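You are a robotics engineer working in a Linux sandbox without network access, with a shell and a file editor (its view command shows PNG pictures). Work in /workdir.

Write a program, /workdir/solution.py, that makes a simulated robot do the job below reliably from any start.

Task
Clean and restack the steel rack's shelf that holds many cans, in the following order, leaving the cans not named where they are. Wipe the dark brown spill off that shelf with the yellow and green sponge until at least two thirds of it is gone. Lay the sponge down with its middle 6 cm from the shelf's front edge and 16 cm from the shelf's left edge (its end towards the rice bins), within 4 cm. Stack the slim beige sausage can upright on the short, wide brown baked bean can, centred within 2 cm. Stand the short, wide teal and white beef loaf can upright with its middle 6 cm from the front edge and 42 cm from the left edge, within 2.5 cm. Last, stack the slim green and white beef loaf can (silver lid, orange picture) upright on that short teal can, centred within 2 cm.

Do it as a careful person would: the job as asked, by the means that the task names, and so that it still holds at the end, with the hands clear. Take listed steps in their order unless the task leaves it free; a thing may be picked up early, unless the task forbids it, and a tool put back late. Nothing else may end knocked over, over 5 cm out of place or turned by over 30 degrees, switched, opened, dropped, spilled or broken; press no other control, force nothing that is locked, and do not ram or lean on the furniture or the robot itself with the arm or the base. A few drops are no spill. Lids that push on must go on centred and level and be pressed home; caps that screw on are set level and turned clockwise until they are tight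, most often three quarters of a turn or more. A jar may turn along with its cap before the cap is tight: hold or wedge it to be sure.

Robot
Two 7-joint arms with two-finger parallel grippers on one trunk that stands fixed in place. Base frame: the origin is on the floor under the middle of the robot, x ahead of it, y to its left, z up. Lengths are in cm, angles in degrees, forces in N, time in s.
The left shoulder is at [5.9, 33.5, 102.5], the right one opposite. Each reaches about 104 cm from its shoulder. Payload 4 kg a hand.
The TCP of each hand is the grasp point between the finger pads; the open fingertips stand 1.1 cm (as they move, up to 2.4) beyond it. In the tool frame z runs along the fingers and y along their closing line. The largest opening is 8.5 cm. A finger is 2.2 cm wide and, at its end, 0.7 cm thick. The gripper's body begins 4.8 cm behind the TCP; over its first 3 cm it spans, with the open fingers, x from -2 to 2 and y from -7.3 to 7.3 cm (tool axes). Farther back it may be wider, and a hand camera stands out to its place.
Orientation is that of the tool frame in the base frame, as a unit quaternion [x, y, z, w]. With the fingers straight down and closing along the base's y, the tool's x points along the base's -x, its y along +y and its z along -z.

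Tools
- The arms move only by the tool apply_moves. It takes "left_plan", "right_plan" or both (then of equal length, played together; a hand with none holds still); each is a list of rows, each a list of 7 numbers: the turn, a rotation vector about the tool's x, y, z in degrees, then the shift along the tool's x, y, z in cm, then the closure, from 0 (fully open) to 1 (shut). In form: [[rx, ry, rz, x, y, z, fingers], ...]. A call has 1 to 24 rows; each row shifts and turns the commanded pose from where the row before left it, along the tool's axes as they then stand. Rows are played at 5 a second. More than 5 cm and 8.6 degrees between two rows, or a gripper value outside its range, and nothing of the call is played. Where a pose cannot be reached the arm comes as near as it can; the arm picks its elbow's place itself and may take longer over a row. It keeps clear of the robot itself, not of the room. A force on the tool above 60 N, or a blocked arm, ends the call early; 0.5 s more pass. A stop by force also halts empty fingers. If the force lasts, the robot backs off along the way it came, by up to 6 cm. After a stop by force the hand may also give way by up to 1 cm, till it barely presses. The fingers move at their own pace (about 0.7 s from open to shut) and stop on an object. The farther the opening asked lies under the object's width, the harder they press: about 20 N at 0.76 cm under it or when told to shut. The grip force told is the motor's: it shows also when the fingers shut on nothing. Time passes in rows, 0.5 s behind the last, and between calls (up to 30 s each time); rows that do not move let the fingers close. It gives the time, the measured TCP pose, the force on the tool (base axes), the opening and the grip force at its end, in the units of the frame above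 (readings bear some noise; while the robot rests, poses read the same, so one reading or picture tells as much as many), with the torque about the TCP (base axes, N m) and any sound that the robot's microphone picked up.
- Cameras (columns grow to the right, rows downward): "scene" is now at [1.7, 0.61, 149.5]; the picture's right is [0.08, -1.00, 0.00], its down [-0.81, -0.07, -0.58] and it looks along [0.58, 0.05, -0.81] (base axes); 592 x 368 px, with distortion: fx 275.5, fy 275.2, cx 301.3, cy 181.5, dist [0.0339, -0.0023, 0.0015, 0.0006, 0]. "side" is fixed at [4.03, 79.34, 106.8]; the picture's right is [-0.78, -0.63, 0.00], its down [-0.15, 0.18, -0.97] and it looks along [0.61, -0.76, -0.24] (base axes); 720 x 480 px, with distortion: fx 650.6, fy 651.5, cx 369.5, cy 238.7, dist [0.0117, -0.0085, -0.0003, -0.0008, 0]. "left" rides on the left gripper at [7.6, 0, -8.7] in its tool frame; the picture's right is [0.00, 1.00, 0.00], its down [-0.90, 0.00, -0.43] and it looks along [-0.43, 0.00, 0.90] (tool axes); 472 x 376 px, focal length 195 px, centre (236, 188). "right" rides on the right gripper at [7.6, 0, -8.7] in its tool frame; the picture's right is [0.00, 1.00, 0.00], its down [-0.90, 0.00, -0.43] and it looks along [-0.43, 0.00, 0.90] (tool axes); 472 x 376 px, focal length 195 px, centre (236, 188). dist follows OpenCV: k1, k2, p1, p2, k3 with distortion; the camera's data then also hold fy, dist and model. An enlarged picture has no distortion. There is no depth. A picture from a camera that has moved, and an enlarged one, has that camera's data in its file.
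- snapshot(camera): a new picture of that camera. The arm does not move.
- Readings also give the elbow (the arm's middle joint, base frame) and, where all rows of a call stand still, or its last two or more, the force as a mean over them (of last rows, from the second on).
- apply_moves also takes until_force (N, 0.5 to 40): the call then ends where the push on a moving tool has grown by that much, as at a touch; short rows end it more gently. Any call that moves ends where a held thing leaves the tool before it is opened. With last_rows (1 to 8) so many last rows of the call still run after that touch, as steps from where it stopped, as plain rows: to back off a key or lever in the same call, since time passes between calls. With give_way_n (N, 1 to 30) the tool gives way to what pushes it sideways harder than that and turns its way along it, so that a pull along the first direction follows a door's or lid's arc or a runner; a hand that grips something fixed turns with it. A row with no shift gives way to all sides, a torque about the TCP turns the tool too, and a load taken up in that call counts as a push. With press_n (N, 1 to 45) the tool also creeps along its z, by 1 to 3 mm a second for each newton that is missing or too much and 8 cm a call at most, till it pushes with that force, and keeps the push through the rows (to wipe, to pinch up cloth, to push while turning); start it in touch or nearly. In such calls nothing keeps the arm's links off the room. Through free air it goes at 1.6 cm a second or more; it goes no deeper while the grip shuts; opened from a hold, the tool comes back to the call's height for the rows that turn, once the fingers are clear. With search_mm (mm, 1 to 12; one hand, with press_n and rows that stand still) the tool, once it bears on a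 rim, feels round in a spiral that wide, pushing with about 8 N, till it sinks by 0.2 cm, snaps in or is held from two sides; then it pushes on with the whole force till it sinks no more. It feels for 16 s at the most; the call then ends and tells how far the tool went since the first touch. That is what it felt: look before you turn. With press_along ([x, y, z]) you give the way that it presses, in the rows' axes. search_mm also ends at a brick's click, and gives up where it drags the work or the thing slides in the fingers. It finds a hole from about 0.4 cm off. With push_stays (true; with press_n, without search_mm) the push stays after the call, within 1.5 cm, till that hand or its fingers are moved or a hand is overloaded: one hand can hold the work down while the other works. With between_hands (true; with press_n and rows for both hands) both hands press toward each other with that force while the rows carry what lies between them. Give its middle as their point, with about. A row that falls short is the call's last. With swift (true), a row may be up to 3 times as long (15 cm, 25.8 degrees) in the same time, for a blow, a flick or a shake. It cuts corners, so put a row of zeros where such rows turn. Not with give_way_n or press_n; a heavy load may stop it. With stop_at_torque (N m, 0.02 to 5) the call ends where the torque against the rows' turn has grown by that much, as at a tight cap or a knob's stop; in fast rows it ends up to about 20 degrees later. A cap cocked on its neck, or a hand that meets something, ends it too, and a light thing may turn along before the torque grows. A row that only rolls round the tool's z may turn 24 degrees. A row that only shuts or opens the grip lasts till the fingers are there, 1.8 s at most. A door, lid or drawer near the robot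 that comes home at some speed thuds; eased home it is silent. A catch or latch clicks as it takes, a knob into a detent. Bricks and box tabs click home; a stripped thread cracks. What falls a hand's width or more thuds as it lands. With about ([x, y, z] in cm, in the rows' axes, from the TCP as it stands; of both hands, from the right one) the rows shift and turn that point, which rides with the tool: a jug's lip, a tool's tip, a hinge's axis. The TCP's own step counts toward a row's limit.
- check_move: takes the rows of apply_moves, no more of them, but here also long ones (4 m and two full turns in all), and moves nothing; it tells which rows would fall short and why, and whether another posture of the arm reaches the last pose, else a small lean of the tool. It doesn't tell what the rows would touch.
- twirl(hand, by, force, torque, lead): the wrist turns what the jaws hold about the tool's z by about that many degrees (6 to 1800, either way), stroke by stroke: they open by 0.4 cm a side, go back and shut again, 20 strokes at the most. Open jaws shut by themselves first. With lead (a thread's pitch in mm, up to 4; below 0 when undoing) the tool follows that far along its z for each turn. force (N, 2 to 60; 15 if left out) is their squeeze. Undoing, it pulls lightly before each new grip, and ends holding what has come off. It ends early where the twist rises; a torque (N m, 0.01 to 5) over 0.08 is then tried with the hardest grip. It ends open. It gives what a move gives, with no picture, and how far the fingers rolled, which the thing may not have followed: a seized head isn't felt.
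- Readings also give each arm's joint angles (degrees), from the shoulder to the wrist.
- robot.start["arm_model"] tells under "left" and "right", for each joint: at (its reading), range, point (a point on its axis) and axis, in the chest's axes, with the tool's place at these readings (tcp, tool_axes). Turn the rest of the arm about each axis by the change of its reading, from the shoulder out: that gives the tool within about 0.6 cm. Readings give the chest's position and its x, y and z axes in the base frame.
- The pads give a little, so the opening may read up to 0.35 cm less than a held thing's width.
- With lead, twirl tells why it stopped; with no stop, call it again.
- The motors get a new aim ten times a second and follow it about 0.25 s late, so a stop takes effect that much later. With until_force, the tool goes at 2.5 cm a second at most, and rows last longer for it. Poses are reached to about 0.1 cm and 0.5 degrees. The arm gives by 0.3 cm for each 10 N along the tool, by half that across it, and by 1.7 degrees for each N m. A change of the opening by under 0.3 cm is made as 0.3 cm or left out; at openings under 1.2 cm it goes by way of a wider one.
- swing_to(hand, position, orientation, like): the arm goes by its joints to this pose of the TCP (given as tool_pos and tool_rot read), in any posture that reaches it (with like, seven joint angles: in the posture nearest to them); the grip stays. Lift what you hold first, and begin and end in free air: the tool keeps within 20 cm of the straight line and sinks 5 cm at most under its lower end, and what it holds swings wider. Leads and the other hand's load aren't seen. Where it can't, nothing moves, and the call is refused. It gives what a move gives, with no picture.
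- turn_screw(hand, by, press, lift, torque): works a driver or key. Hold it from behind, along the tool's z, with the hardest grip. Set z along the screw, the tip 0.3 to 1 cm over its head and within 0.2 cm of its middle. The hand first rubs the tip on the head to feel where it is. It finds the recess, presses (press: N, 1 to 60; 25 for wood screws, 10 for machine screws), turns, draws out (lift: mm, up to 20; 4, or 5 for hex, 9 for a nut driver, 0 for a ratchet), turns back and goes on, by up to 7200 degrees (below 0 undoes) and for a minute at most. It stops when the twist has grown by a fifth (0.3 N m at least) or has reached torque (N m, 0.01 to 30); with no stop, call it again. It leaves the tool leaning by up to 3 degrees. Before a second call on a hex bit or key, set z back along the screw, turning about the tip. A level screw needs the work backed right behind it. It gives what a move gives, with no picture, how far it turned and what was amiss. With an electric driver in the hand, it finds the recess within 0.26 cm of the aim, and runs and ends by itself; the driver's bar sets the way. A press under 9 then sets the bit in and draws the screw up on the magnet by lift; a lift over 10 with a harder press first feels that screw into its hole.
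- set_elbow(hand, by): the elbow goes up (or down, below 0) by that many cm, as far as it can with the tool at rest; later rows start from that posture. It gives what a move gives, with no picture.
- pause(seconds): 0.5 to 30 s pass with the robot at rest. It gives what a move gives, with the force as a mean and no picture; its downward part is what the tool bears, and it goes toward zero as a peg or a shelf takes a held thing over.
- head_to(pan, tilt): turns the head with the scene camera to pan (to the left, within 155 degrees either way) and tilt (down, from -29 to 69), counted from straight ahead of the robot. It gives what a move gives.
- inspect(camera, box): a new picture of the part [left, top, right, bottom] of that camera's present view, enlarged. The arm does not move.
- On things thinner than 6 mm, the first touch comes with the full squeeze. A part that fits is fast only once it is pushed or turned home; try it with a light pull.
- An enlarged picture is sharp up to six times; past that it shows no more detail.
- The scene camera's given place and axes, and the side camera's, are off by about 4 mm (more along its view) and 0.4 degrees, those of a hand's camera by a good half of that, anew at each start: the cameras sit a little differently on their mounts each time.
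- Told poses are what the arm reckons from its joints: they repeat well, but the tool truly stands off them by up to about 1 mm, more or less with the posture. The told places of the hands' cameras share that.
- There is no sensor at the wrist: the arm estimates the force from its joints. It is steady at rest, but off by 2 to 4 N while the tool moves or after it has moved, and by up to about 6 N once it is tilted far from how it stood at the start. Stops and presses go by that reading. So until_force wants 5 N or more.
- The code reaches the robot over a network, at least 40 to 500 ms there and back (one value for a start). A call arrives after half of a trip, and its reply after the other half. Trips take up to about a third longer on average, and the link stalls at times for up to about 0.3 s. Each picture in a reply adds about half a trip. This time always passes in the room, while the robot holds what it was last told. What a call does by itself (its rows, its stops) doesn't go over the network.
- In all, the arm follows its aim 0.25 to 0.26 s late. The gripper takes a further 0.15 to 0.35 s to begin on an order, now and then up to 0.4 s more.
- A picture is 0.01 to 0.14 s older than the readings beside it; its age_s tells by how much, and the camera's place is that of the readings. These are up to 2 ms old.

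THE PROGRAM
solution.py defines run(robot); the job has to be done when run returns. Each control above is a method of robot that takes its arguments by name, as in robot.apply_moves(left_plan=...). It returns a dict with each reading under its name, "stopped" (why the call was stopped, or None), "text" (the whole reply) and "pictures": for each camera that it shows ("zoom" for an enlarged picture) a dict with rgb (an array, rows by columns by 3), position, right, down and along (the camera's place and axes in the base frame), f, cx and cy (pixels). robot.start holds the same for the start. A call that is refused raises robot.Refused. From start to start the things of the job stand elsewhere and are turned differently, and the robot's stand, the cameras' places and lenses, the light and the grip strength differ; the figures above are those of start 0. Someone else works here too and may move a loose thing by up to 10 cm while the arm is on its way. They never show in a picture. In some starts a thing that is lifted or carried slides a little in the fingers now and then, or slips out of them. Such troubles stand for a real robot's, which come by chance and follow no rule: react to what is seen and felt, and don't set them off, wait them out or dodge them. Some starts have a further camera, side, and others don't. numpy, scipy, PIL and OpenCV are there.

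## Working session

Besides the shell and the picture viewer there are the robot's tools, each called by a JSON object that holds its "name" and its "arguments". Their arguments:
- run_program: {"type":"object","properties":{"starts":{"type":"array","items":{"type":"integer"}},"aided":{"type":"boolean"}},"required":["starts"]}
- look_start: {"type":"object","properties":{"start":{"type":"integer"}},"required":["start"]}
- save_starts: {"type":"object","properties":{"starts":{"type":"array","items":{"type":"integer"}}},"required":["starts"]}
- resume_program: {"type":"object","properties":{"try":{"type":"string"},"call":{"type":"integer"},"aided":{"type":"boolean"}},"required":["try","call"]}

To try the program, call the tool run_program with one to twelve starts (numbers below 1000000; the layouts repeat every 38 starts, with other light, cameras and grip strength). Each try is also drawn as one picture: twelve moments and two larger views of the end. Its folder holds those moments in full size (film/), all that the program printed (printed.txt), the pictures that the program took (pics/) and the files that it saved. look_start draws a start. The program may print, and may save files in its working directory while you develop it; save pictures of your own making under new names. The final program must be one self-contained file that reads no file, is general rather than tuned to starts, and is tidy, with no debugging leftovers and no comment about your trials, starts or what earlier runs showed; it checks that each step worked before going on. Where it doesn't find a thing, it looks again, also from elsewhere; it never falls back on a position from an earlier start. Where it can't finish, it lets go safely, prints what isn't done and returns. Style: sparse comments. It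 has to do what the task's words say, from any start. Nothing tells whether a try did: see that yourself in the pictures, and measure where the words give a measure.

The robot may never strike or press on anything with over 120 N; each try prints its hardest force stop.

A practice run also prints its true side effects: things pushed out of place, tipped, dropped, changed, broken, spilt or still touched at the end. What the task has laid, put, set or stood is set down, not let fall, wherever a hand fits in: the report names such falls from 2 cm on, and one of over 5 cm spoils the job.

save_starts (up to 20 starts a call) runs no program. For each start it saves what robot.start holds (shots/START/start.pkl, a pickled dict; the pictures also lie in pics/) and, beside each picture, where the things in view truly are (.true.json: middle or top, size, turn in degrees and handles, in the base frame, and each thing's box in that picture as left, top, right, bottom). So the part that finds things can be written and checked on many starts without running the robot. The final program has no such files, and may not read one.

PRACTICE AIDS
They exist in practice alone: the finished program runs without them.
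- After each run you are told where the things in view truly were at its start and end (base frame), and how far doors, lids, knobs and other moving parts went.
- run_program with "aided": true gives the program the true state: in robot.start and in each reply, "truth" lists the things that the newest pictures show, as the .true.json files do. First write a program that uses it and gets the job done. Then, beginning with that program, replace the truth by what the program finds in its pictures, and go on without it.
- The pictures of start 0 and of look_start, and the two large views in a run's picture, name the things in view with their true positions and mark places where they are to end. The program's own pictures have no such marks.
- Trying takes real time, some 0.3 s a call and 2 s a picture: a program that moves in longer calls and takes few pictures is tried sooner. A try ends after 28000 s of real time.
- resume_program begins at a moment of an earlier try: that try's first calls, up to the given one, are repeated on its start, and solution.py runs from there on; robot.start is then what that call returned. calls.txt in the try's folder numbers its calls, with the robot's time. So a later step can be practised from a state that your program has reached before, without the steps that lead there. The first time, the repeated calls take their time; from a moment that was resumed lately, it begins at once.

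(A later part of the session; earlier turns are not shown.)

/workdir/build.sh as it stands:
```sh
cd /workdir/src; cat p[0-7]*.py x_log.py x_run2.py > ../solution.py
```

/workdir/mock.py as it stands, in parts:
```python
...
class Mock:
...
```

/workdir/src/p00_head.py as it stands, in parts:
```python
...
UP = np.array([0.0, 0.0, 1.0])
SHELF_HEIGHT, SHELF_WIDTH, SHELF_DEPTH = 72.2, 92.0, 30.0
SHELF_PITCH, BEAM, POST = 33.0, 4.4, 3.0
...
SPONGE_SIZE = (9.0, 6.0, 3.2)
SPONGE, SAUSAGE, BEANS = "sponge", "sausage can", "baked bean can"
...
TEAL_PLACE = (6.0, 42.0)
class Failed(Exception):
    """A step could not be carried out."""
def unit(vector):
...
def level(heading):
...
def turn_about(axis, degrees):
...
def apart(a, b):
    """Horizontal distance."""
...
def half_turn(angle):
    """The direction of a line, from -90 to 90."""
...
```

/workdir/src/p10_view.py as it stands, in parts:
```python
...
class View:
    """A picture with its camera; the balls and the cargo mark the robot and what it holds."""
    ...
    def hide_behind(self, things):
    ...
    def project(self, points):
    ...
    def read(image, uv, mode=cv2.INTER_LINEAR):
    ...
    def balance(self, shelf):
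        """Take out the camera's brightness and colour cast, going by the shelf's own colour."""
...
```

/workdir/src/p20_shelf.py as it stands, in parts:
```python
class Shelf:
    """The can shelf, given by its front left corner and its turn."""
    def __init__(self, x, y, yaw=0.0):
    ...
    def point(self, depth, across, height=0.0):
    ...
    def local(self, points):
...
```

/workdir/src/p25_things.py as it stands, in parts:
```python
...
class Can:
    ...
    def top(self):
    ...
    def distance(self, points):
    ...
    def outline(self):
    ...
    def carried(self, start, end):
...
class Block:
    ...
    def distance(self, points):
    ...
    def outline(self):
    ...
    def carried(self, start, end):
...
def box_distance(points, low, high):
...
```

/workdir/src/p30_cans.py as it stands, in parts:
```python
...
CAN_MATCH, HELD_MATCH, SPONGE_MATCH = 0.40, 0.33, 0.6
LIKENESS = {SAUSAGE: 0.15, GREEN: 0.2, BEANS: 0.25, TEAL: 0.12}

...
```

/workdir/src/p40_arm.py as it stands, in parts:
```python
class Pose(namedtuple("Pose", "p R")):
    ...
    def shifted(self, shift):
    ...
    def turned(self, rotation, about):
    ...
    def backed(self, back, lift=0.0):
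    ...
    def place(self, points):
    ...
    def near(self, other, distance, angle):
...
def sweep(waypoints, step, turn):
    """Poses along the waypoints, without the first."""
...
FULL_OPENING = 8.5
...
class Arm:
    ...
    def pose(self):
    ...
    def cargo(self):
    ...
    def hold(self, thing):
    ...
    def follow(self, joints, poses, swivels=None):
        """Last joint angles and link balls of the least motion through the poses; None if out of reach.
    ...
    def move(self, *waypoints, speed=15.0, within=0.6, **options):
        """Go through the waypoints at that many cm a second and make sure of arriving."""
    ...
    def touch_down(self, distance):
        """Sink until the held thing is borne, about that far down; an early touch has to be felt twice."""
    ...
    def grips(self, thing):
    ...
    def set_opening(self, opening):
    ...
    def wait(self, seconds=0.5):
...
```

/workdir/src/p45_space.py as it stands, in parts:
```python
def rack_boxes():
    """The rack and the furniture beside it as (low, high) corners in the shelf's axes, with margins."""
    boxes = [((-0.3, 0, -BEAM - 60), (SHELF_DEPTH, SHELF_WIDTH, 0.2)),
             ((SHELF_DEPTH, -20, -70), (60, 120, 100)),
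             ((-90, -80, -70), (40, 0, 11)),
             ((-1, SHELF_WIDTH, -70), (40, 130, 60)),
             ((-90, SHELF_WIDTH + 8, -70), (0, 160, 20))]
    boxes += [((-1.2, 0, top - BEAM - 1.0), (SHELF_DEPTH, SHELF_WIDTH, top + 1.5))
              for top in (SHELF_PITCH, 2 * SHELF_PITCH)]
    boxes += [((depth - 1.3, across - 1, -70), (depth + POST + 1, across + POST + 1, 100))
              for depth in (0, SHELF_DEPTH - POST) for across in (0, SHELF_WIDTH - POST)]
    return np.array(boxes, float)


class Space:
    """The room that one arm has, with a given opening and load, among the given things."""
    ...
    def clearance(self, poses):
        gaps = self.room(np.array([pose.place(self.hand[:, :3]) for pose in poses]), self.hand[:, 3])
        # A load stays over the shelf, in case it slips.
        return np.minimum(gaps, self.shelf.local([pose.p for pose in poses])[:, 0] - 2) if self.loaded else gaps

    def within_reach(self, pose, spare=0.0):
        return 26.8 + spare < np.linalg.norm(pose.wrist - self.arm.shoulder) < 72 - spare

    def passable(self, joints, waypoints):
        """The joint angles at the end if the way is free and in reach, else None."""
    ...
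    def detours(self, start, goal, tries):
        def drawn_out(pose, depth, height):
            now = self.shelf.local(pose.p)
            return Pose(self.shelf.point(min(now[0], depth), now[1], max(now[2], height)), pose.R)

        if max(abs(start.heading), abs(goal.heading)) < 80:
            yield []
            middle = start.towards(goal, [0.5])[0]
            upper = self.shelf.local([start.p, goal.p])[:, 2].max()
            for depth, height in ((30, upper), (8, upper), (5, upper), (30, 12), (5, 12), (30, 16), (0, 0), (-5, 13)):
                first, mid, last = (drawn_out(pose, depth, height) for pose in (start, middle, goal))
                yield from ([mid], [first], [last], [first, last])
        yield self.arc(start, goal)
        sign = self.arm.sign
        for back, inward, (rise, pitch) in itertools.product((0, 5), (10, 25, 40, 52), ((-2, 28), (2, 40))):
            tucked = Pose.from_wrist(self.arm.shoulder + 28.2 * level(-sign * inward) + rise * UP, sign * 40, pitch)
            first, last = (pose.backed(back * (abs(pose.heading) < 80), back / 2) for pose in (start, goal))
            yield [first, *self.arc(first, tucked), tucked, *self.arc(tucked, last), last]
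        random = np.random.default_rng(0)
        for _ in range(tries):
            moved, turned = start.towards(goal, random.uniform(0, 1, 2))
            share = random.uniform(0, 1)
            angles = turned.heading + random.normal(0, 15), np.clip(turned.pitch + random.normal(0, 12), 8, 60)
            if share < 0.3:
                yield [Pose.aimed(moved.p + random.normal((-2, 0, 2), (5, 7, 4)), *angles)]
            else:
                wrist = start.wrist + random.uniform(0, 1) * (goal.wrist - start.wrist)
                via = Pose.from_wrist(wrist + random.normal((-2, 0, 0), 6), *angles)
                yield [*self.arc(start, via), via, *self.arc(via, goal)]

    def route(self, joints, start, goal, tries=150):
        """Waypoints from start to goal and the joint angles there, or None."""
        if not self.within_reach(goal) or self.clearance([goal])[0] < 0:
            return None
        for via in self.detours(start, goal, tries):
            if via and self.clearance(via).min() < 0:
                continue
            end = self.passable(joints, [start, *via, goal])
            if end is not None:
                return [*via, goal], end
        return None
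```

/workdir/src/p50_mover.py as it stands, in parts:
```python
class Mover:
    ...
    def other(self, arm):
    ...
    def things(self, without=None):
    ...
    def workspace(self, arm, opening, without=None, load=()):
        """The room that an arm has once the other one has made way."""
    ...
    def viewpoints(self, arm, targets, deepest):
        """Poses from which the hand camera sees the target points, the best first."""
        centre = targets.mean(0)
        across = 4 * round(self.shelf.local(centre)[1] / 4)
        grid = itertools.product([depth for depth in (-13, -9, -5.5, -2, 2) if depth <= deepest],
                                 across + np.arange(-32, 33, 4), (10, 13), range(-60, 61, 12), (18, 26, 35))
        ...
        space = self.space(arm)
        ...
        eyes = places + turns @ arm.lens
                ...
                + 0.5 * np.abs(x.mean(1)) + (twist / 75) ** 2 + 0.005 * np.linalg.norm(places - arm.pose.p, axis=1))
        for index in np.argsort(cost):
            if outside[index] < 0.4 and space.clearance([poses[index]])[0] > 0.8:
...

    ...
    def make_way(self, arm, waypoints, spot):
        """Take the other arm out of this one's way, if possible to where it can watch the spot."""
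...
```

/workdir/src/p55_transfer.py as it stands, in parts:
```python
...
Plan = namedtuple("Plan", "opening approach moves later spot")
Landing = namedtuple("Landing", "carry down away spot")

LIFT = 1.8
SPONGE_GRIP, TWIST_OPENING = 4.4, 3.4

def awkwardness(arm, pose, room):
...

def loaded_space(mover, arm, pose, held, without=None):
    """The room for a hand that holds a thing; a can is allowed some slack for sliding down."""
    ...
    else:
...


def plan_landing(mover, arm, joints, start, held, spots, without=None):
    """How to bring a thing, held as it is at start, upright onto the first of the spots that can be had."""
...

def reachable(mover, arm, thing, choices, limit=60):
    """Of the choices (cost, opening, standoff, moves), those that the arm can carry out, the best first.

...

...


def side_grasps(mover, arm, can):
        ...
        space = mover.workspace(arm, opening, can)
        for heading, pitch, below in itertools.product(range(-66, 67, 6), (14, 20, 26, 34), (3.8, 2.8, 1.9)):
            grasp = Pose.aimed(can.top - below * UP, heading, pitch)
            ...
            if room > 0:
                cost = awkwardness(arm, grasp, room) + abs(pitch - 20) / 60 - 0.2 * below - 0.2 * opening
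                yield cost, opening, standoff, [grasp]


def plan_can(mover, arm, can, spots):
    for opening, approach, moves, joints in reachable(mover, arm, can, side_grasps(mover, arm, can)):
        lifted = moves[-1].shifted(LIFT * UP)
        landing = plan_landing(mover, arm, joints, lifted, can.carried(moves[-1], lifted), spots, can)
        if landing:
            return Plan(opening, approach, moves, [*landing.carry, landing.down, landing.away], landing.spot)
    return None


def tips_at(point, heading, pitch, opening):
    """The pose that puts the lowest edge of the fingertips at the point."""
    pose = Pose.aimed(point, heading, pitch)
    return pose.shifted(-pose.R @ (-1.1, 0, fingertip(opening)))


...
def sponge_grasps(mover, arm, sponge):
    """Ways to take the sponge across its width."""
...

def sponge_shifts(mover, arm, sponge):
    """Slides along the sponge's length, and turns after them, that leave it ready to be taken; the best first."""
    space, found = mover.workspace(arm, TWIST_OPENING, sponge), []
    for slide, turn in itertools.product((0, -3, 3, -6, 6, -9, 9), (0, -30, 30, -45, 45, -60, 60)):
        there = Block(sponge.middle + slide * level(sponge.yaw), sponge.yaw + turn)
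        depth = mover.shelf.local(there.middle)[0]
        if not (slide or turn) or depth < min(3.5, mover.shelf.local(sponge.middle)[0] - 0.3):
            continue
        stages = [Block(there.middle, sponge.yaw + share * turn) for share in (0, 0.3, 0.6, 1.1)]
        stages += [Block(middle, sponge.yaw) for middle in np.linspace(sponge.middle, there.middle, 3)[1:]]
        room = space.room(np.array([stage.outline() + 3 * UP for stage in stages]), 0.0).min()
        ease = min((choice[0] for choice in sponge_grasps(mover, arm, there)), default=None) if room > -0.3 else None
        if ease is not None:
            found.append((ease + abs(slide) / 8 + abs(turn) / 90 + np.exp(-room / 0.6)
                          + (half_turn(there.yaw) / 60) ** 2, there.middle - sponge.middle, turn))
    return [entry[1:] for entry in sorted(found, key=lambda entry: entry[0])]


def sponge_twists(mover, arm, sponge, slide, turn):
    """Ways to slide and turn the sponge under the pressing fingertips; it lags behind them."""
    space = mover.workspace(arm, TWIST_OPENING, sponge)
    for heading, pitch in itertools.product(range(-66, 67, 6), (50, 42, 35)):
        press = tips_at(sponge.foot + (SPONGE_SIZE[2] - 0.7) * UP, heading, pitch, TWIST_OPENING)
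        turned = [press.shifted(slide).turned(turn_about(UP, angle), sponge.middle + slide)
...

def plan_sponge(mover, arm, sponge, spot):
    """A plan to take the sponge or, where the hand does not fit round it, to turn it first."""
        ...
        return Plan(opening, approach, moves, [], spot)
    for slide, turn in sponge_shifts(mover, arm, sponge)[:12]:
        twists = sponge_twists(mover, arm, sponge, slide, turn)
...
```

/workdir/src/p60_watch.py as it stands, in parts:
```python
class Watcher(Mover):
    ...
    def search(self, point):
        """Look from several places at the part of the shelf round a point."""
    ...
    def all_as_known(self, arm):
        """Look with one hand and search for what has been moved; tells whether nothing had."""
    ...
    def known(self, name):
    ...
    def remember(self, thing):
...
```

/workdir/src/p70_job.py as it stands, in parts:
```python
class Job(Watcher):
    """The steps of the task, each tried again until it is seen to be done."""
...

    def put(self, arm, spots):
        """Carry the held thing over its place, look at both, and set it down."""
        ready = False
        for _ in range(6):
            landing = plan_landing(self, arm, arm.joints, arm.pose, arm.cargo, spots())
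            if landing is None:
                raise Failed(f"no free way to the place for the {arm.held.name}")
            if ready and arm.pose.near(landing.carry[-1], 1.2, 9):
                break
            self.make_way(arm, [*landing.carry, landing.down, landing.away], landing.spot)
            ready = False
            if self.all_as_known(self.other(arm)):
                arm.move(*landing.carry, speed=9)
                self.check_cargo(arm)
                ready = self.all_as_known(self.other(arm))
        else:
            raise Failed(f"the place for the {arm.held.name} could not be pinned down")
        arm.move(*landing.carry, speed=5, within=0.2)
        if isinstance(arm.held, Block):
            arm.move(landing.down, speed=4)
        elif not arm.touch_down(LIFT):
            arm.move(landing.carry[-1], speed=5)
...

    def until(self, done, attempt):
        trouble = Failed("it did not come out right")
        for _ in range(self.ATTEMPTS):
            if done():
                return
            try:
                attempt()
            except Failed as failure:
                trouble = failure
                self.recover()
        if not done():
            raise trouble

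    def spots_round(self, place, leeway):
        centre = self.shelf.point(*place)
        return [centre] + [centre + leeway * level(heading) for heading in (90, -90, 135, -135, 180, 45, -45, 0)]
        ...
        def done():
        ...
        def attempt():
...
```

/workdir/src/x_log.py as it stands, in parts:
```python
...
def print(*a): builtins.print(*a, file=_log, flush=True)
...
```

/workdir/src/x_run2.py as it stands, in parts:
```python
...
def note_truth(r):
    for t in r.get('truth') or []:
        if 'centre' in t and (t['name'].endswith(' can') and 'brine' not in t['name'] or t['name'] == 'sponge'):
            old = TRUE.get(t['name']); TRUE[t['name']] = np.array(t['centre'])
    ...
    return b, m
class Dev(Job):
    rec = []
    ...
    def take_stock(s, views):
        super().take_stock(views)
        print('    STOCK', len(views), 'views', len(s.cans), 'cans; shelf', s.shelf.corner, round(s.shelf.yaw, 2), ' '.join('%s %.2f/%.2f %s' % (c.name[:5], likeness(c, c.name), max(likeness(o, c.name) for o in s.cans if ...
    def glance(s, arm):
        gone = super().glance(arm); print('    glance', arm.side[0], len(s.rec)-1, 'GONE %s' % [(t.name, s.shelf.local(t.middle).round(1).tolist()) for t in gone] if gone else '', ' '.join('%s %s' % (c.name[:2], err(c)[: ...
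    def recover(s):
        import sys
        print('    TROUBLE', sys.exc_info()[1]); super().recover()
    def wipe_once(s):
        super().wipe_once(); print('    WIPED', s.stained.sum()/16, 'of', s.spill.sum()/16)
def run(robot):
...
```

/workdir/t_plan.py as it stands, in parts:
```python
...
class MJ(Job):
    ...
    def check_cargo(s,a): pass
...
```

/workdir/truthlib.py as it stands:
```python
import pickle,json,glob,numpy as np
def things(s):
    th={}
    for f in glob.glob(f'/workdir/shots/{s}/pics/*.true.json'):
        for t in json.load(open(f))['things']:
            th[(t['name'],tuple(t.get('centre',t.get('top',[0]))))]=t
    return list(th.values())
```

```bash
cd /workdir; sed -i "s/t\['name'\].endswith(' can') and 'brine' not in t\['name'\]/t['name'].endswith(' can') and 'brine' not in t['name'] and t['centre'][1] > -60/" src/x_run2.py; grep -A14 'glance l 47' runs/009_start11/log.txt | cut -c1-170; echo; grep -A32 'STEP wipe' runs/009_start11/log.txt | cut -c1-170; echo; grep -E 'STOCK|WIPED|held|TROUBLE|GONE|true move [^so]' runs/009_start{20,7}/log.txt | cut -d: -f2 | cut -c1-200; grep -E 'STOCK|sponge' runs/009_start24/log.txt | head -8 | cut -c1-200
```

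```text
    glance l 47  te [0.  0.9] gr [-0.1  0.2]
  #152 314s(3) apply l 7 [66.8 19.6 77.3] -12 14 q [20, 73, 9, 122, -3, -90, -10] F [-1.0, 3.9, 2.7] 8.51 0.0  
    glance l 48  gr [-0.6  0.4]
  #154 317s(3) apply l 2 [66.8 19.6 77.3] -12 14 q [20, 73, 9, 122, -3, -90, -10] F [-1.3, 3.9, 6.0] 5.28 29.7  
  #155 318s(2) apply l 2 [66.8 19.6 79.1] -12 14 q [20, 70, 9, 124, -2, -89, -9] F [-1.1, 3.4, -1.7] 5.28 1.0  
  #156 323s(10) apply r 24 [ 56.8 -12.9  83.1] 21 27 q [24, 53, 3, 139, 0, -75, -3] F [0.1, 1.1, 2.0] 8.51 0.0  
  #157 326s(4) apply r 8 [47.7 -6.2 82.5] 60 18 q [11, 63, 10, 137, 54, -91, 10] F [-1.6, -0.1, 0.9] 8.51 0.0  
    glance r 49  
  #159 329s(6) apply l 12 [56.3  8.7 86.8] -4 14 q [43, 58, -6, 132, -42, -87, -3] F [-1.1, 2.1, 0.3] 5.28 29.5  
      true move family size beef loaf can [55.9  7.8 76.1] -> [52.5  4.3 76.1] 0
      true move small beef loaf can [67.3 19.5 76.6] -> [56.8  8.7 84.3] 1
    held fit 0.48 foot moved [ 1.89 -0.14 -2.28] axis [-0.09  0.01  1.  ] err [-0.9  0.   1.8] -> [ 0.6 -0.1 -0.5]
    sponge 0.84 [ 6.4 16.1] 39 err [-0.  -0.6  0. ]
    glance r 51 GONE [('teal beef loaf can', [6.1, 41.1, 3.9])] 
  #162 335s(9) apply r 24 [ 43.6 -19.2  83.8] -24 27 q [53, 53, -14, 137, -84, -75, -8] F [2.0, 2.6, -0.3] 8.51 0.0  

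STEP wipe the spill
  #25 63s(13) apply r 24 [49.4 -3.8 82.4] 41 35 q [18, 47, -12, 139, 8, -58, 11] F [-0.4, 1.8, -0.1] 8.51 0.1  
  #26 64s(2) apply r 2 [47.9 -2.2 82.2] 48 35 q [16, 48, -12, 138, 16, -57, 13] F [-0.3, 1.7, 0.1] 8.51 0.1  
  #27 65s(1) set_e r 0 [47.9 -2.2 82.2] 48 35 q [16, 48, -12, 138, 16, -57, 13] F [-0.2, 1.9, 0.1] 8.51 0.1  
  #28 67s(2) apply l 5 [53.  31.1 80. ] 60 32 q [44, 55, 11, 112, -108, -52, 19] F [-0.3, 1.9, 1.7] 8.51 0.1  
    sponge 0.97 [ 6. 14.] 64 err [-0.3 -0.3  0. ]
    glance l 6  
  #30 69s(5) apply l 7 [55.6 35.3 74.9] 59 32 q [39, 62, 14, 110, -100, -46, 12] F [0.2, 2.1, 3.4] 8.51 0.1  
    sponge 0.98 [ 6.1 13.5] 60 err [-0.3  0.2  0. ]
    glance l 7  
  #32 71s(11) apply l 2 [55.5 35.2 75.1] 60 32 q [39, 62, 14, 111, -100, -46, 12] F [-1.1, 0.3, 5.9] 4.54 7.5  
  #33 72s(7) apply l 2 [55.5 35.3 76.7] 59 32 q [39, 60, 14, 112, -101, -47, 14] F [-1.1, 1.1, -0.4] 4.51 5.9  
  #34 73s(11) apply r 3 [ 47.8 -10.2  85.2] 60 26 q [-25, 55, -29, 137, 52, -48, 23] F [-0.6, 2.1, 0.5] 8.51 0.1  
  #35 75s(9) set_e r 0 [ 47.8 -10.3  85.2] 60 26 q [-11, 50, -10, 137, 59, -61, 11] F [-0.4, 1.8, 0.2] 8.51 0.0  
      true move sponge [56.2 36.1 73.8] -> [56.2 36.7 75.1] 
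    glance r 8  
  #37 78s(24) apply l 15 [55.8 16.1 76.9] -5 32 q [41, 60, 12, 136, -20, -68, -18] F [-2.0, 1.3, 1.0] 4.51 6.6  
  #38 80s(9) apply l 3 [55.8 16.  75.1] -5 32 q [41, 64, 12, 135, -21, -71, -19] F [-1.4, 2.4, 6.4] 4.54 7.8  
  #39 85s(47) apply l 24 [55.8 13.6 74.9] -5 32 q [44, 63, 11, 132, -25, -66, -18] F [-1.4, 4.8, 6.9] 4.54 7.2  
  #40 90s(40) apply l 20 [55.8 15.7 74.9] -5 32 q [41, 64, 12, 135, -20, -70, -20] F [0.2, -2.3, 4.8] 4.54 7.6  
  #41 91s(10) apply l 3 [55.7 16.5 76.6] -4 32 q [41, 61, 12, 136, -20, -68, -18] F [-0.4, 1.7, 0.6] 4.51 5.9  
      true move sponge [56.2 36.7 75.1] -> [57.3 16.4 75. ] 
    WIPED 9.8125 of 33.125
  #45 92s(12) apply r 2 [47.8 -6.3 82.2] 60 35 q [1, 48, -11, 135, 46, -50, 9] F [-3.2, 1.4, 1.3] 8.51 0.0  
    glance r 12  
  #47 94s(7) apply l 2 [54.4 18.  76.9] -5 32 q [40, 62, 13, 140, -18, -72, -20] F [-0.1, 0.0, 1.5] 4.51 5.9  
  #48 95s(9) apply l 3 [54.4 18.1 75.1] -5 32 q [39, 65, 12, 139, -18, -75, -21] F [-1.1, 0.7, 6.8] 4.54 7.2  
  #49 100s(46) apply l 24 [54.4  8.3 74.9] -5 32 q [52, 62, 8, 128, -36, -60, -13] F [-0.4, 4.8, 6.0] 4.54 7.2  
  #50 102s(18) apply l 8 [54.3 17.8 74.9] -5 32 q [39, 65, 12, 139, -18, -75, -21] F [0.3, -2.6, 4.5] 4.54 7.3  
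  #51 103s(8) apply l 3 [54.4 18.4 76.6] -5 33 q [39, 62, 13, 140, -18, -72, -19] F [-0.9, 0.7, 0.8] 4.51 5.7  
      true move sponge [57.3 16.4 75. ] -> [56.  18.3 75.1] 
    WIPED 0.6875 of 33.125
STEP lay the sponge down

    STOCK 6 views 12 cans; shelf [60.33 49.72 72.2 ] -0.07 baked 0.53/0.16 [ 0.  -0.1  0. ] sausa 0.44/0.01 [ 0.2 -0.   0. ] teal  0.30/0.00 [0.6 0.2 0. ] green 0.24/-0.00 [ 0.1 -0.2  0. ]
    WIPED 10.5 of 28.875
    WIPED 0.0 of 28.875
    held fit 0.6 foot moved [ 0.06  0.01 -0.07] axis [-0.    0.01  1.  ] err [ 0.2  0.1 -0. ] -> [ 0.3  0.1 -0.1]
    TROUBLE no free way to the place for the sausage can
    TROUBLE no free way to the place for the sausage can
    TROUBLE no free way to the place for the sausage can
    TROUBLE no free way to the place for the sausage can
    TROUBLE no free way to the place for the sausage can
    TROUBLE no free way to the place for the sausage can
    raise Failed(f"no free way to the place for the {arm.held.name}")
    STOCK 6 views 12 cans; shelf [55.  44.7 72.2] 0.03 baked 0.60/0.19 [-0.1 -0.2  0. ] green 0.29/-0.00 [-0.1 -0.2  0. ] sausa 0.51/0.07 [ 0.1 -0.1  0. ] teal  0.19/0.00 [0.4 0.1 0. ]
    WIPED 10.1875 of 31.875
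    WIPED 0.0 of 31.875
  #71 145s(3) apply r 10 [ 69.4 -19.7  85.6] -16 20 q [39, 55, 12, 113, -51, -55, 4] F [-2.3, 1.4, 0.2] 0.0 13.9 stopped in row 6 (right hand)
    TROUBLE stopped in row 6 (right hand)
    STOCK 3 views 12 cans; shelf [55.  44.7 72.2] 0.03 baked 0.65/0.16 [ 0.2 -0.3  0. ] green 0.29/-0.00 [0.6 0.1 0. ] teal  0.28/0.00 [ 0.  -0.2  0. ] sausa 0.56/0.07 [ 0.1 -0.3  0. ]
    held fit 0.56 foot moved [ 0.09 -0.   -0.12] axis [0.01 0.01 1.  ] err [ 0.2 -0.1  0. ] -> [ 0.3 -0.1 -0.1]
      true move family size beef loaf can [ 69.6 -31.7  76.1] -> [ 69.6 -31.8  77.8] 0
      true move family size beef loaf can [ 69.6 -31.8  77.8] -> [60.7  2.6 77.1] 2
    held fit 0.5 foot moved [ 0.11  0.03 -0.94] axis [0.02 0.   1.  ] err [0.2 0.1 0.8] -> [ 0.4  0.1 -0.1]
      true move family size beef loaf can [60.7  2.6 77.1] -> [60.6  2.5 76.1] 0
    held fit 0.55 foot moved [-0.08  0.02 -0.01] axis [ 0.01 -0.    1.  ] err [ 0.1 -0.   0. ] -> [ 0.1 -0.   0. ]
    sponge 0.98 [3.  6.4] -81 err [-0.5 -0.1  0. ]
    STOCK 6 views 12 cans; shelf [64.55 54.85 72.2 ] 0.22 sausa 0.39/0.01 [-0.1 -0.3  0. ] teal  0.45/0.00 [-0.1 -0.2  0. ] green 0.24/-0.00 [-0.2 -0.4  0. ] baked 0.62/0.13 [-0.4 -0.2  0. ]
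    sponge 0.96 [3.3 6.3] -81 err [-0.2  0.   0. ]
    TROUBLE no free way to the sponge
    TROUBLE no free way to the sponge
    TROUBLE no free way to the sponge
    TROUBLE no free way to the sponge
    TROUBLE no free way to the sponge
```

```bash
cd /workdir; cat > replay.py <<'E'
"""offline state of a dev run"""
import sys,time,glob,traceback,pickle
from mock import *
for f in sorted(glob.glob('/workdir/src/p[0-7]*.py'))+['/workdir/src/x_survey.py']: exec(compile(open(f).read(),f,'exec'))
np.set_printoptions(precision=2,suppress=True,linewidth=200)
def mk(d): return Can(**{k:v for k,v in d.items() if k in Can.__dataclass_fields__}) if 'radius' in d else Block(d['middle'],d['yaw'])
def load(run):
    return pickle.load(open(run+'/rec.pkl','rb')),pickle.load(open(run+'/calls.pkl','rb'))
def state(run,k=-1,call=None):
    rec,calls=load(run); x=rec[k]; s=int(run.split('start')[1])%38
    R=Mock(s,globals()); m=Job(R); R.state.update(calls[(call or x['call'])-1][2])
    for a in m.arms: a.reply=dict(R.state)
    m.shelf=Shelf(*x['shelf'])
    for t in x['things']: m.remember(mk(t))
    for side,t in x['cargo']: getattr(m,side).hold(mk(t))
    return m,x
def mkview(x,cargo=True):
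    v=View(x['pic'],x['balls'],[mk(t) for _,t in x['cargo']] if cargo else []); v.hide_behind([mk(t) for t in x['things']]); v.balance(Shelf(*x['shelf'])); return v
def draw(v,things,sc=1):
    im=cv2.resize(np.ascontiguousarray(v.rgb[...,::-1]).astype(np.uint8),None,fx=sc,fy=sc,interpolation=cv2.INTER_CUBIC)
    for c in things:
        o=c.outline()
        if ((o-v.eye)@v.axes[2]).min()<1: continue
        uv=((v.project(o)+.5)*sc-.5)
        for ring in ((uv[:16],uv[32:]) if isinstance(c,Can) else [cv2.convexHull(uv[1::2].astype('f4'))[:,0]]): cv2.polylines(im,[np.round(ring*8).astype(np.int32)],True,(0,255,255) if c.name else (0,255,0),1,cv2.LINE_AA,3)
    return im
E
python - <<'E'
from replay import *
m,x=state('runs/009_start20'); a=m.right; held=a.cargo; start=a.pose; spot=m.known(BEANS).top
print(a.joints,start.heading,held.foot-spot)
L=loaded_space(m,a,start,held); E=m.workspace(a,8.5)
down=start.shifted(spot-held.foot); print(L.clearance([start,down.shifted(LIFT*UP)]),E.clearance([down,down.backed(7.7)]),E.within_reach(down.backed(7.7)))
print(L.passable(a.joints,[start,down.shifted(LIFT*UP)]),E.passable(a.joints,[down,down.backed(7.7)]))
print([(m.shelf.local(c.middle),c.size) for c in m.cans if apart(c.middle,spot)<14])
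E
grep -B12 -m1 TROUBLE runs/009_start20/log.txt | cut -c1-160; python - <<'E'
import pickle
for n,kw,r in pickle.load(open('/workdir/runs/009_start7/calls.pkl','rb')):
    if r.get('stopped'): print(r['stopped'],'|',r['text'][:330])
E
```

```text
[ -1.9  19.7 -41.2  80.2  12.9  84.8 141.2] 180.0 [ 0.17 -0.01  1.71]
[-18.47 -18.64] [10.3  2.6] True
None None
[(array([14.38, 51.4 ,  3.75]), (3.4, 7.5)), (array([17.23, 41.2 ,  4.4 ]), (2.7, 8.8)), (array([24.03, 45.85,  4.4 ]), (2.7, 8.8))]
    glance r 19  sa [ 0.3 -0. ]
  #73 131s(4) apply r 7 [ 71.6 -19.9  77.2] -30 20 q [29, 69, -8, 93, -68, -69, 21] F [0.8, 1.1, 0.7] 8.53 0.0  
    glance r 20  sa [ 0.2 -0.1] te [ 0.3 -0.2]
  #75 133s(3) apply r 2 [ 71.6 -19.8  77.2] -30 20 q [29, 69, -8, 93, -68, -69, 21] F [0.3, 1.3, 1.1] 5.35 43.0  
  #76 134s(2) apply r 2 [ 71.6 -19.8  78.9] -30 20 q [29, 67, -8, 94, -69, -69, 22] F [-0.2, 2.8, -2.3] 5.35 43.3  
  #77 136s(3) apply l 2 [58.3  9.8 82.2] -24 18 q [23, 63, -1, 135, 0, -90, 1] F [1.2, 1.9, -5.7] 8.53 0.0  
      true move sausage can [ 71.3 -19.8  76.6] -> [ 71.3 -19.7  78.4] 0
    glance l 21  
  #79 140s(6) apply r 13 [74.8 -1.7 86.4] 10 20 q [26, 58, -11, 99, -32, -52, 22] F [-2.5, 2.1, -2.2] 5.35 43.2  
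      true move sausage can [ 71.3 -19.7  78.4] -> [74.5 -1.8 85.9] 0
    held fit 0.6 foot moved [ 0.06  0.01 -0.07] axis [-0.    0.01  1.  ] err [ 0.2  0.1 -0. ] -> [ 0.3  0.1 -0.1]
    glance l 23  
    TROUBLE no free way to the place for the sausage can
stopped in row 6 (right hand): the held thing left the tool; the commanded pose is now the measured one | time: 144.8
left_tool_pos: [57.08, 0.71, 82.2]
left_tool_rot: [0.769, -0.249, 0.56, 0.182]
left_wrist_force: [-2.4, -0.6, 0.6]
left_ft_torque: [-0.04, 0.1, 0.07]
left_opening: 8.52
left_grip_force: 0.0
left_joint angles: [28.4, 61.4, -0.2, 129.3, 7.2, -82.7, 1.5]
left_elbow: [38.8, 15.89, 122.61]
right_tool_pos: [69.35, -19.74, 
stopped in row 14 (right hand): the force on the tool changed by as much as was asked; the commanded pose now lies on the row's line, as far along as the tool got | time: 180.1
left_tool_pos: [57.13, 0.74, 82.16]
left_tool_rot: [0.769, -0.249, 0.56, 0.182]
left_wrist_force: [-2.5, -0.9, -0.8]
left_ft_torque: [-0.14, -0.02, 0.09]
left_opening: 8.52
left_grip_force: 0.0
left_joint angles: [28.0, 61.5, -0.5, 129.2, 7.3, -82.6, 1.8]
left_elbow: [38.91, 16.1, 122.59]
right_tool_pos: [72.67, -12.
stopped in row 13 (right hand): the force on the tool changed by as much as was asked; the commanded pose now lies on the row's line, as far along as the tool got | time: 208.6
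left_tool_pos: [52.97, 16.65, 82.21]
left_tool_rot: [0.809, -0.361, 0.423, 0.19]
left_wrist_force: [-0.9, -0.2, 0.3]
left_ft_torque: [0.06, -0.03, -0.1]
left_opening: 8.52
left_grip_force: 0.2
left_joint angles: [4.7, 47.3, 13.3, 134.5, 55.6, -63.8, -5.7]
left_elbow: [36.89, 30.99, 130.91]
right_tool_pos: [60.78, 2.6
stopped in row 12 (left hand): the force on the tool changed by as much as was asked; the commanded pose now lies on the row's line, as far along as the tool got | time: 237.0
left_tool_pos: [60.91, 2.41, 85.09]
left_tool_rot: [0.78, -0.081, 0.618, 0.063]
left_wrist_force: [-1.4, -0.2, -0.1]
left_ft_torque: [-0.06, -0.08, 0.1]
left_opening: 5.29
left_grip_force: 25.4
left_joint angles: [36.3, 60.8, -9.7, 122.0, -30.6, -83.1, 6.4]
left_elbow: [35.9, 11.7, 123.11]
right_tool_pos: [53.0, -11.
```

```bash
cd /workdir; sed -i "s/R.state.update(calls\[(call or x\['call'\])-1\]\[2\])/[R.state.update(c[2]) for c in calls[:call or x['call']]]/" replay.py
python - <<'E'
from replay import *
m,x=state('runs/009_start20'); a=m.right; held=a.cargo; start=a.pose; spot=m.known(BEANS).top
print(a.joints,start.heading,held.foot-spot)
L=loaded_space(m,a,start,held); E=m.workspace(a,8.5)
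down=start.shifted(spot-held.foot); print(L.clearance([start,down.shifted(LIFT*UP)]),E.clearance([down,down.backed(7.7)]),E.within_reach(down.backed(7.7)))
print(L.passable(a.joints,[start,down.shifted(LIFT*UP)]),E.passable(a.joints,[down,down.backed(7.7)]))
print(plan_landing(m,a,a.joints,start,held,[spot]))
f=a.follow(a.joints,[start]); B=f[1]; print([(box_distance(m.shelf.local(B[:,:3]),*b)-B[:,3]).min().round(2) for b in Space.BOXES])
E
```

```text
[ 26.3  57.5 -11.   98.8 -31.5 -52.5  22.2] 9.633158026753497 [ 0.17 -0.01  1.71]
[ 0.08 -0.01] [1.79 1.79] True
[ 26.39  57.29 -11.04  99.13 -31.59 -52.62  22.21] [ 28.84  56.92 -12.68 112.55 -31.32 -65.35  16.34]
None
[np.float64(23.44), np.float64(39.36), np.float64(53.1), np.float64(26.6), np.float64(28.47), np.float64(8.46), np.float64(16.59), np.float64(48.99), np.float64(23.49), np.float64(60.9), np.float64(45.79)]
```

```bash
cd /workdir; ls shots/*/pics/*side.png | head -5; python mont.py 2 640 $(ls shots/*/pics/*side.png | sed -n '1p;7p')
```

```text
shots/0/pics/000_side.png
shots/1/pics/000_side.png
shots/10/pics/000_side.png
shots/11/pics/000_side.png
shots/12/pics/000_side.png
```

View /workdir/v/a.png

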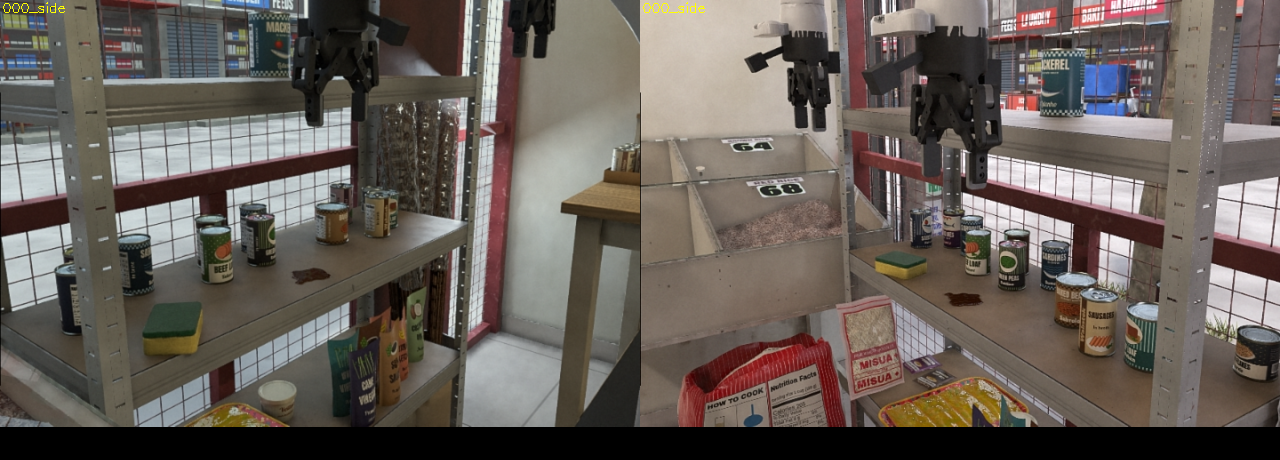

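```bash
cd /workdir; python - <<'E'
def sub(p,*pairs):
    s=open(p).read()
    for a,b in zip(pairs[::2],pairs[1::2]):
        if isinstance(a,tuple):
            i=s.index(a[0]); j=s.index(a[1],i) if a[1] else len(s); s=s[:i]+b+s[j:]
        else:
            assert a in s,a; s=s.replace(a,b)
    open(p,'w').write(s)
import inspect
open('ed.py','w').write('''def sub(p,*pairs):
    import glob
    p=glob.glob('/workdir/src/'+p+'*')[0] if '/' not in p else p
    s=open(p).read()
    for a,b in zip(pairs[::2],pairs[1::2]):
        if isinstance(a,tuple):
            i=s.index(a[0]); j=s.index(a[1],i) if a[1] else len(s); s=s[:i]+b+s[j:]
        else:
            assert a in s,a; s=s.replace(a,b)
    open(p,'w').write(s)
''')
E
python - <<'E'
from ed import sub
sub('p45',"top - BEAM - 1.0","top - BEAM - 0.4",
('        gaps = self.room(np.array([pose.place','    def within_reach'),'''        return self.room(np.array([pose.place(self.hand[:, :3]) for pose in poses]), self.hand[:, 3])

''',
('            for depth, height in ((30, upper)','                first, mid, last'),'''            for depth, height in ((30, upper), (8, upper), (5, upper), (2.5, 0), (30, 13), (5, 13), (0, 0), (-3, 0),
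                                  (-6, 13)):
''',
('        for via in self.detours(start, goal, tries):',None),'''        ways = self.detours(start, goal, tries)
        if self.loaded:
            # A load stays over the shelf if it can, in case it slips.
            ways = sorted(ways, key=lambda via: any(self.shelf.local(pose.p)[0] < 2 for pose in via))
        for via in ways:
            if via and self.clearance(via).min() < 0:
                continue
            end = self.passable(joints, [start, *via, goal])
            if end is not None:
                return [*via, goal], end
        return None
''')
sub('p50',"        for index in np.argsort(cost):","        for index in np.argsort(cost - [0.5 * arm.pose.near(pose, 1, 3) for pose in poses]):")
sub('p55',('def loaded_space','def reachable'),'''def loaded_space(mover, arm, pose, held, without=None, headway=0.0):
    """The room for a hand that holds a thing and keeps that much headway over the cans."""
    points = (held.outline() - pose.p) @ pose.R
    opening, slack = (SPONGE_GRIP, 0.6) if isinstance(held, Block) else (2 * held.radius, 0.3)
    space = mover.workspace(arm, opening, without, np.column_stack([points, np.full(len(points), slack)]))
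    space.things = [replace(thing, height=thing.height + 2 * headway) if isinstance(thing, Can) else thing
                    for thing in space.things]
    return space


def plan_landing(mover, arm, joints, start, held, spots, without=None):
    """How to bring a thing, held as it is at start, upright onto the first of the spots that can be had."""
    tilt = np.cross(held.axis, UP)
    righting = turn_about(unit(tilt), np.degrees(np.arctan2(np.linalg.norm(tilt), held.axis[2])))
    empty = mover.workspace(arm, FULL_OPENING, without)
    retreats = [(6, 5), (1, 5)] if isinstance(held, Block) else [(held.radius + 5, 0), (held.radius + 2.5, 2)]
    for spot, lift in itertools.product(spots, STACKING_LIFTS if spots[0][2] > SHELF_HEIGHT + 1 else [LIFT]):
        loaded = loaded_space(mover, arm, start, held, without, lift - 0.8 if lift != LIFT else 0.0)
        there, found = start.turned(righting, held.foot).shifted(spot - held.foot), []
        for turn in range(-120, 121, 8):
            down = there.turned(turn_about(UP, turn), spot)
            away = next(filter(empty.within_reach, (down.backed(*retreat) for retreat in retreats)), None)
            if away and empty.within_reach(down) and loaded.clearance([down.shifted(lift * UP)])[0] > 0:
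                room = empty.clearance([down, away]).min()
                if room > 0:
                    cost = awkwardness(arm, down, room) + abs(turn) / 300 - apart(away.p, down.p) / 15
                    found.append((cost, down, away))
        for _, down, away in sorted(found, key=lambda entry: entry[0])[:4]:
            route = loaded.route(joints, start, down.shifted(lift * UP), tries=20)
            if route and empty.passable(route[1], [down, away]) is not None:
                return Landing(route[0], down, away, spot)
    return None


''',
"LIFT = 1.8\n","LIFT, STACKING_LIFTS = 1.8, (3.0, 2.2, 1.4)\n",
"(14, 20, 26, 34), (3.8, 2.8, 1.9))","(13, 20, 27, 35), (4.3, 3.5, 2.7, 1.9))",
"abs(pitch - 20) / 60","pitch / 50",
('def plan_can','def tips_at'),'''def plan_can(mover, arm, can, spots):
    tried = Counter()
    for opening, approach, moves, joints in reachable(mover, arm, can, side_grasps(mover, arm, can)):
        lifted = moves[-1].shifted(LIFT * UP)
        kind = round(lifted.pitch), round(lifted.p[2], 1)
        tried[kind] += 1
        if tried[kind] <= 2 and len(tried) <= 4:
            landing = plan_landing(mover, arm, joints, lifted, can.carried(moves[-1], lifted), spots, can)
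            if landing:
                return Plan(opening, approach, moves, [*landing.carry, landing.down, landing.away], landing.spot)
    return None


''',
('def sponge_shifts','def sponge_twists'),'''def sponge_shifts(mover, arm, sponge):
    """Slides along the sponge's length and turns after them that make it easier to take, the best first."""
    space, found = mover.workspace(arm, TWIST_OPENING, sponge), []

    def room(middle, turns):
        return space.room(np.array([Block(middle + 3 * UP, sponge.yaw + turn).outline() for turn in turns]), 0).min()

    for slide, turn in itertools.product((0, -3, 3, -6, 6, -9, 9), (0, -30, 30, -45, 45, -60, 60)):
        there = Block(sponge.middle + slide * level(sponge.yaw), sponge.yaw + turn)
        depths = mover.shelf.local([sponge.middle, there.middle])[:, 0]
        free = room(there.middle, np.linspace(0, 1.1 * turn, 4))
        if (not (slide or turn) or depths[1] < min(3.0, depths[0] - 1) or free < -0.3
                or room((sponge.middle + there.middle) / 2, [0]) < min(0, room(sponge.middle, [0]))):
            continue
        ease = min((choice[0] for choice in sponge_grasps(mover, arm, there)),
                   default=8 - min(room(there.middle, range(0, 180, 30)), 3))
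        found.append((ease + abs(slide) / 8 + abs(turn) / 90 + np.exp(-free / 0.6) + (half_turn(there.yaw) / 60) ** 2,
                      there.middle - sponge.middle, turn))
    return [entry[1:] for entry in sorted(found, key=lambda entry: entry[0])]


''',
"        press = tips_at(sponge.foot + (SPONGE_SIZE[2] - 0.7) * UP, heading, pitch, TWIST_OPENING)","        press = tips_at(touch, heading, pitch, TWIST_OPENING)",
"    for heading, pitch in itertools.product(range(-66, 67, 6), (50, 42, 35)):","    touch = sponge.foot + (SPONGE_SIZE[2] - 0.7) * UP + (0 if turn else 2 * unit(slide))\n    for heading, pitch in itertools.product(range(-66, 67, 6), (50, 42, 35)):",
"sponge_shifts(mover, arm, sponge)[:12]","sponge_shifts(mover, arm, sponge)")
sub('p30',"GREEN: 0.2,","GREEN: 0.06,")
sub('p70',('    def put(','        arm.move(*landing.carry, speed=5'),'''    def put(self, arm, spots):
        """Carry the held thing to its place and set it down, looking at both before and above the place."""
        for _ in range(8):
            self.check_cargo(arm)
            landing = plan_landing(self, arm, arm.joints, arm.pose, arm.cargo, spots())
            if landing is None:
                raise Failed(f"no free way to the place for the {arm.held.name}")
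            self.make_way(arm, [*landing.carry, landing.down, landing.away], landing.spot)
            if not self.all_as_known(self.other(arm)):
                continue
            if apart(arm.pose.p, landing.down.p) < 1.2 and arm.pose.near(landing.down, 4.5, 9):
                break
            poses = sweep([arm.pose, *landing.carry], 1.7, 4)
            short = list(itertools.takewhile(lambda pose: apart(pose.p, landing.spot) > 8, poses))
            arm.move(*(short if len(short) > 2 and landing.spot[2] > SHELF_HEIGHT + 1 else poses), speed=9)
        else:
            raise Failed(f"the place for the {arm.held.name} could not be pinned down")
''',"arm.touch_down(LIFT)","arm.touch_down(arm.pose.p[2] - landing.down.p[2])",
('    def recover(','    def until('),'''    def free_spots(self, point):
        """Roomy spots on the front of the shelf, away from where things are to go, the nearest first."""
        spots = self.shelf.point(*np.meshgrid(np.arange(7, 18, 2.5), np.arange(12, 84, 2.5))).reshape(-1, 3)
        room = np.min([thing.distance(spots + 2 * UP) for thing in self.things()]
                      + [np.linalg.norm(spots - self.shelf.point(*TEAL_PLACE), axis=1) - 5], 0)
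        return list(spots[np.argsort(np.linalg.norm(spots - point, axis=1) - 6 * np.minimum(room, 7))[:8]])

    def recover(self):
        """After a trouble: set aside what is still held, or see where it went."""
        for arm in self.arms:
            if arm.held:
                arm.wait(1.0)
                where = arm.cargo.foot
                if arm.grips(arm.held):
                    self.put(arm, lambda: self.free_spots(where))
                else:
                    arm.hold(None)
                    arm.set_opening(FULL_OPENING)
                    self.search(where)

''',('    def until(','    def spots_round'),'''    def until(self, done, attempt):
        trouble = None
        for _ in range(self.ATTEMPTS):
            try:
                if trouble:
                    self.recover()
                trouble = None
                attempt()
                if done():
                    return
            except Failed as failure:
                trouble = failure
        raise trouble or Failed("it did not come out right")

''')
sub('x_run2',('    def recover(s):','    def wipe_once'),'',"class Dev(Job):","Failed.__init__ = lambda s, t: (Exception.__init__(s, t), print('    TROUBLE', t))[0]\nclass Dev(Job):",
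"for o in s.cans if o is not c)","for o in s.cans if o is not c and abs(o.height-c.height) < .5)")
E
python - <<'E'
from replay import *
m,x=state('runs/009_start24'); m.cans=[Can(m.shelf.point(16.7,6.5,4.4),2.7,8.8)]; m.shelf=Shelf(64.55,54.85,.22); m.sponge=Block(m.shelf.point(3.3,6.3,1.6),-81)
print([(s[:2].round(1).tolist(),t) for s,t in sponge_shifts(m,m.left,m.sponge)])
p=plan_sponge(m,m.left,m.sponge,0); print([(m.shelf.local(q.p),round(q.heading),round(q.pitch)) for q in p.moves[::3]])
E
export OMP_NUM_THREADS=1; (timeout 400 python t_plan.py 41 44 50 78 11 20 > /tmp/a 2>&1 & timeout 400 python t_plan.py 85 87 90 105 24 5 > /tmp/b 2>&1; wait); cat /tmp/a /tmp/b
```

```text
[([0.9, -5.9], -60), ([1.4, -8.9], 60), ([1.4, -8.9], -60), ([1.4, -8.9], 45), ([0.9, -5.9], -45), ([1.4, -8.9], -45), ([0.5, -3.0], -60), ([0.9, -5.9], -30), ([0.5, -3.0], -45), ([1.4, -8.9], -30), ([0.5, -3.0], -30), ([0.9, -5.9], 60), ([0.9, -5.9], 45), ([0.9, -5.9], 30), ([1.4, -8.9], 30), ([0.9, -5.9], 0), ([1.4, -8.9], 0), ([0.5, -3.0], 60), ([0.5, -3.0], 45), ([0.5, -3.0], 0), ([0.5, -3.0], 30)]
[(array([2.8 , 7.41, 6.69]), 66, 35), (array([ 2.94, 10.16,  4.69]), 48, 35), (array([2.57, 9.49, 7.69]), 11, 35)]
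41 60 green[ 9. 32.] ok Pr v6 spL58/35<18,0 spL37/45 Pr saR-30/13 teR0/20 grL-24/13 15s 170s
44 60 green[ 8. 32.] ok Pr v6 spL-40/42<30,0 spL4/45 Pr Pl saR-30/13 teR0/20 grL-36/13 20s 178s
50 50 green[ 8. 33.] FAIL no free way over the spill Pr v6 spL31/50<-24,0 spL-19/45 6s 58s
78 60 green[ 7. 32.] ok Pr v6 spL40/45 Pr saR-30/13 teR0/20 grL-12/13 12s 154s
11 50  ok Pr v6 spL59/38 saR-24/13 teR0/20 grL-12/13 11s 150s
20 60  ok Pr v6 spL29/45 saR-30/13 teR0/20 grL-12/13 10s 139s
85 70 green[10. 29.] ok Pr v6 spL46/42<-24,0 spL-6/45 saR-24/13 teR0/20 grL-6/13 14s 158s
87 50 green[11. 27.] ok Pr v6 spL59/38 saR-24/13 teR0/20 grL6/13 13s 152s
90 65 green[ 9. 31.] ok Pr v6 spL34/50<-36,0 spL-2/45 Pl saR-24/13 teR0/20 grL-24/13 21s 164s
105 55 baked[10. 52.] ok Pr v6 spL28/50<-42,0 spL-16/45 saR-36/13 teR0/20 grL-12/13 13s 152s
24 65  ok Pr v6 spL-4/35<66,6 spL30/45 Pl saR-24/13 teR0/20 grL-12/13 21s 162s
5 70  ok Pr v6 spL-35/45 saR-24/13 teR0/20 grL-12/13 11s 139s
```

```bash
cd /workdir; sh build.sh; cat > ev.py <<'E'
"""compact outcome of dev runs"""
import sys,pickle,re,numpy as np
from truthlib import things
np.set_printoptions(precision=1,suppress=True,linewidth=200)
for run in sys.argv[1:]:
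    L=open(run+'/log.txt').read().split('\n'); s=int(run.split('start')[1]); top=[t for t in things(s%38) if t['name']=='rack can shelf'][0]['top']; F,Y=top[0]-15,top[1]+46
    o=[]; n=0; first=True; held=False
    for l in L:
        m=re.match(r'  #(\d+)',l)
        if m:
            n=int(m[1])
            if 'stopped' in l and 'as much as' not in l: o.append(f'#{n} STOP')
        elif l.startswith('STEP'): o.append('|'+l.split()[1][:2])
        elif 'STOCK' in l:
            k=re.search(r'(\d+) views (\d+) cans',l); nm=re.findall(r'(\w+) +(-?\d\.\d\d)/(-?\d\.\d\d)',l)
            o.append(f'S{k[1]}:{k[2]}'+(' '+' '.join(f'{a[0]}{b[1:]}/{c}' for a,b,c in sorted(nm)) if first else '' if len(nm)==4 else ''.join(a[0] for a,_,_ in nm))); first=False
        elif 'WIPED' in l: o.append('W%.0f/%.0f'%(float(l.split()[1]),float(l.split()[3])))
        elif 'TROUBLE' in l and 'print' not in l: o.append(f'#{n}!'+l[12:].replace('stopped in row','')[:48])
        elif 'GONE' in l: o.append(f'#{n} v'+l.split()[2]+' GONE '+re.search(r"\[\((.*)\)\]",l)[1][:60])
        elif 'held fit' in l:
            v=[np.array(x.split(),float) for x in re.findall(r'\[([^\]]*)\]',l)]; mt=float(l.split()[2])
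            if np.linalg.norm(v[0])>.7 or np.linalg.norm(v[3])>.7 or mt<.42: o.append(f'#{n}H{mt}{v[0]}e{v[3]}')
    print(run[5:],f'F{F:.0f}',' '.join(o))
E
```

```text
(no output)
```

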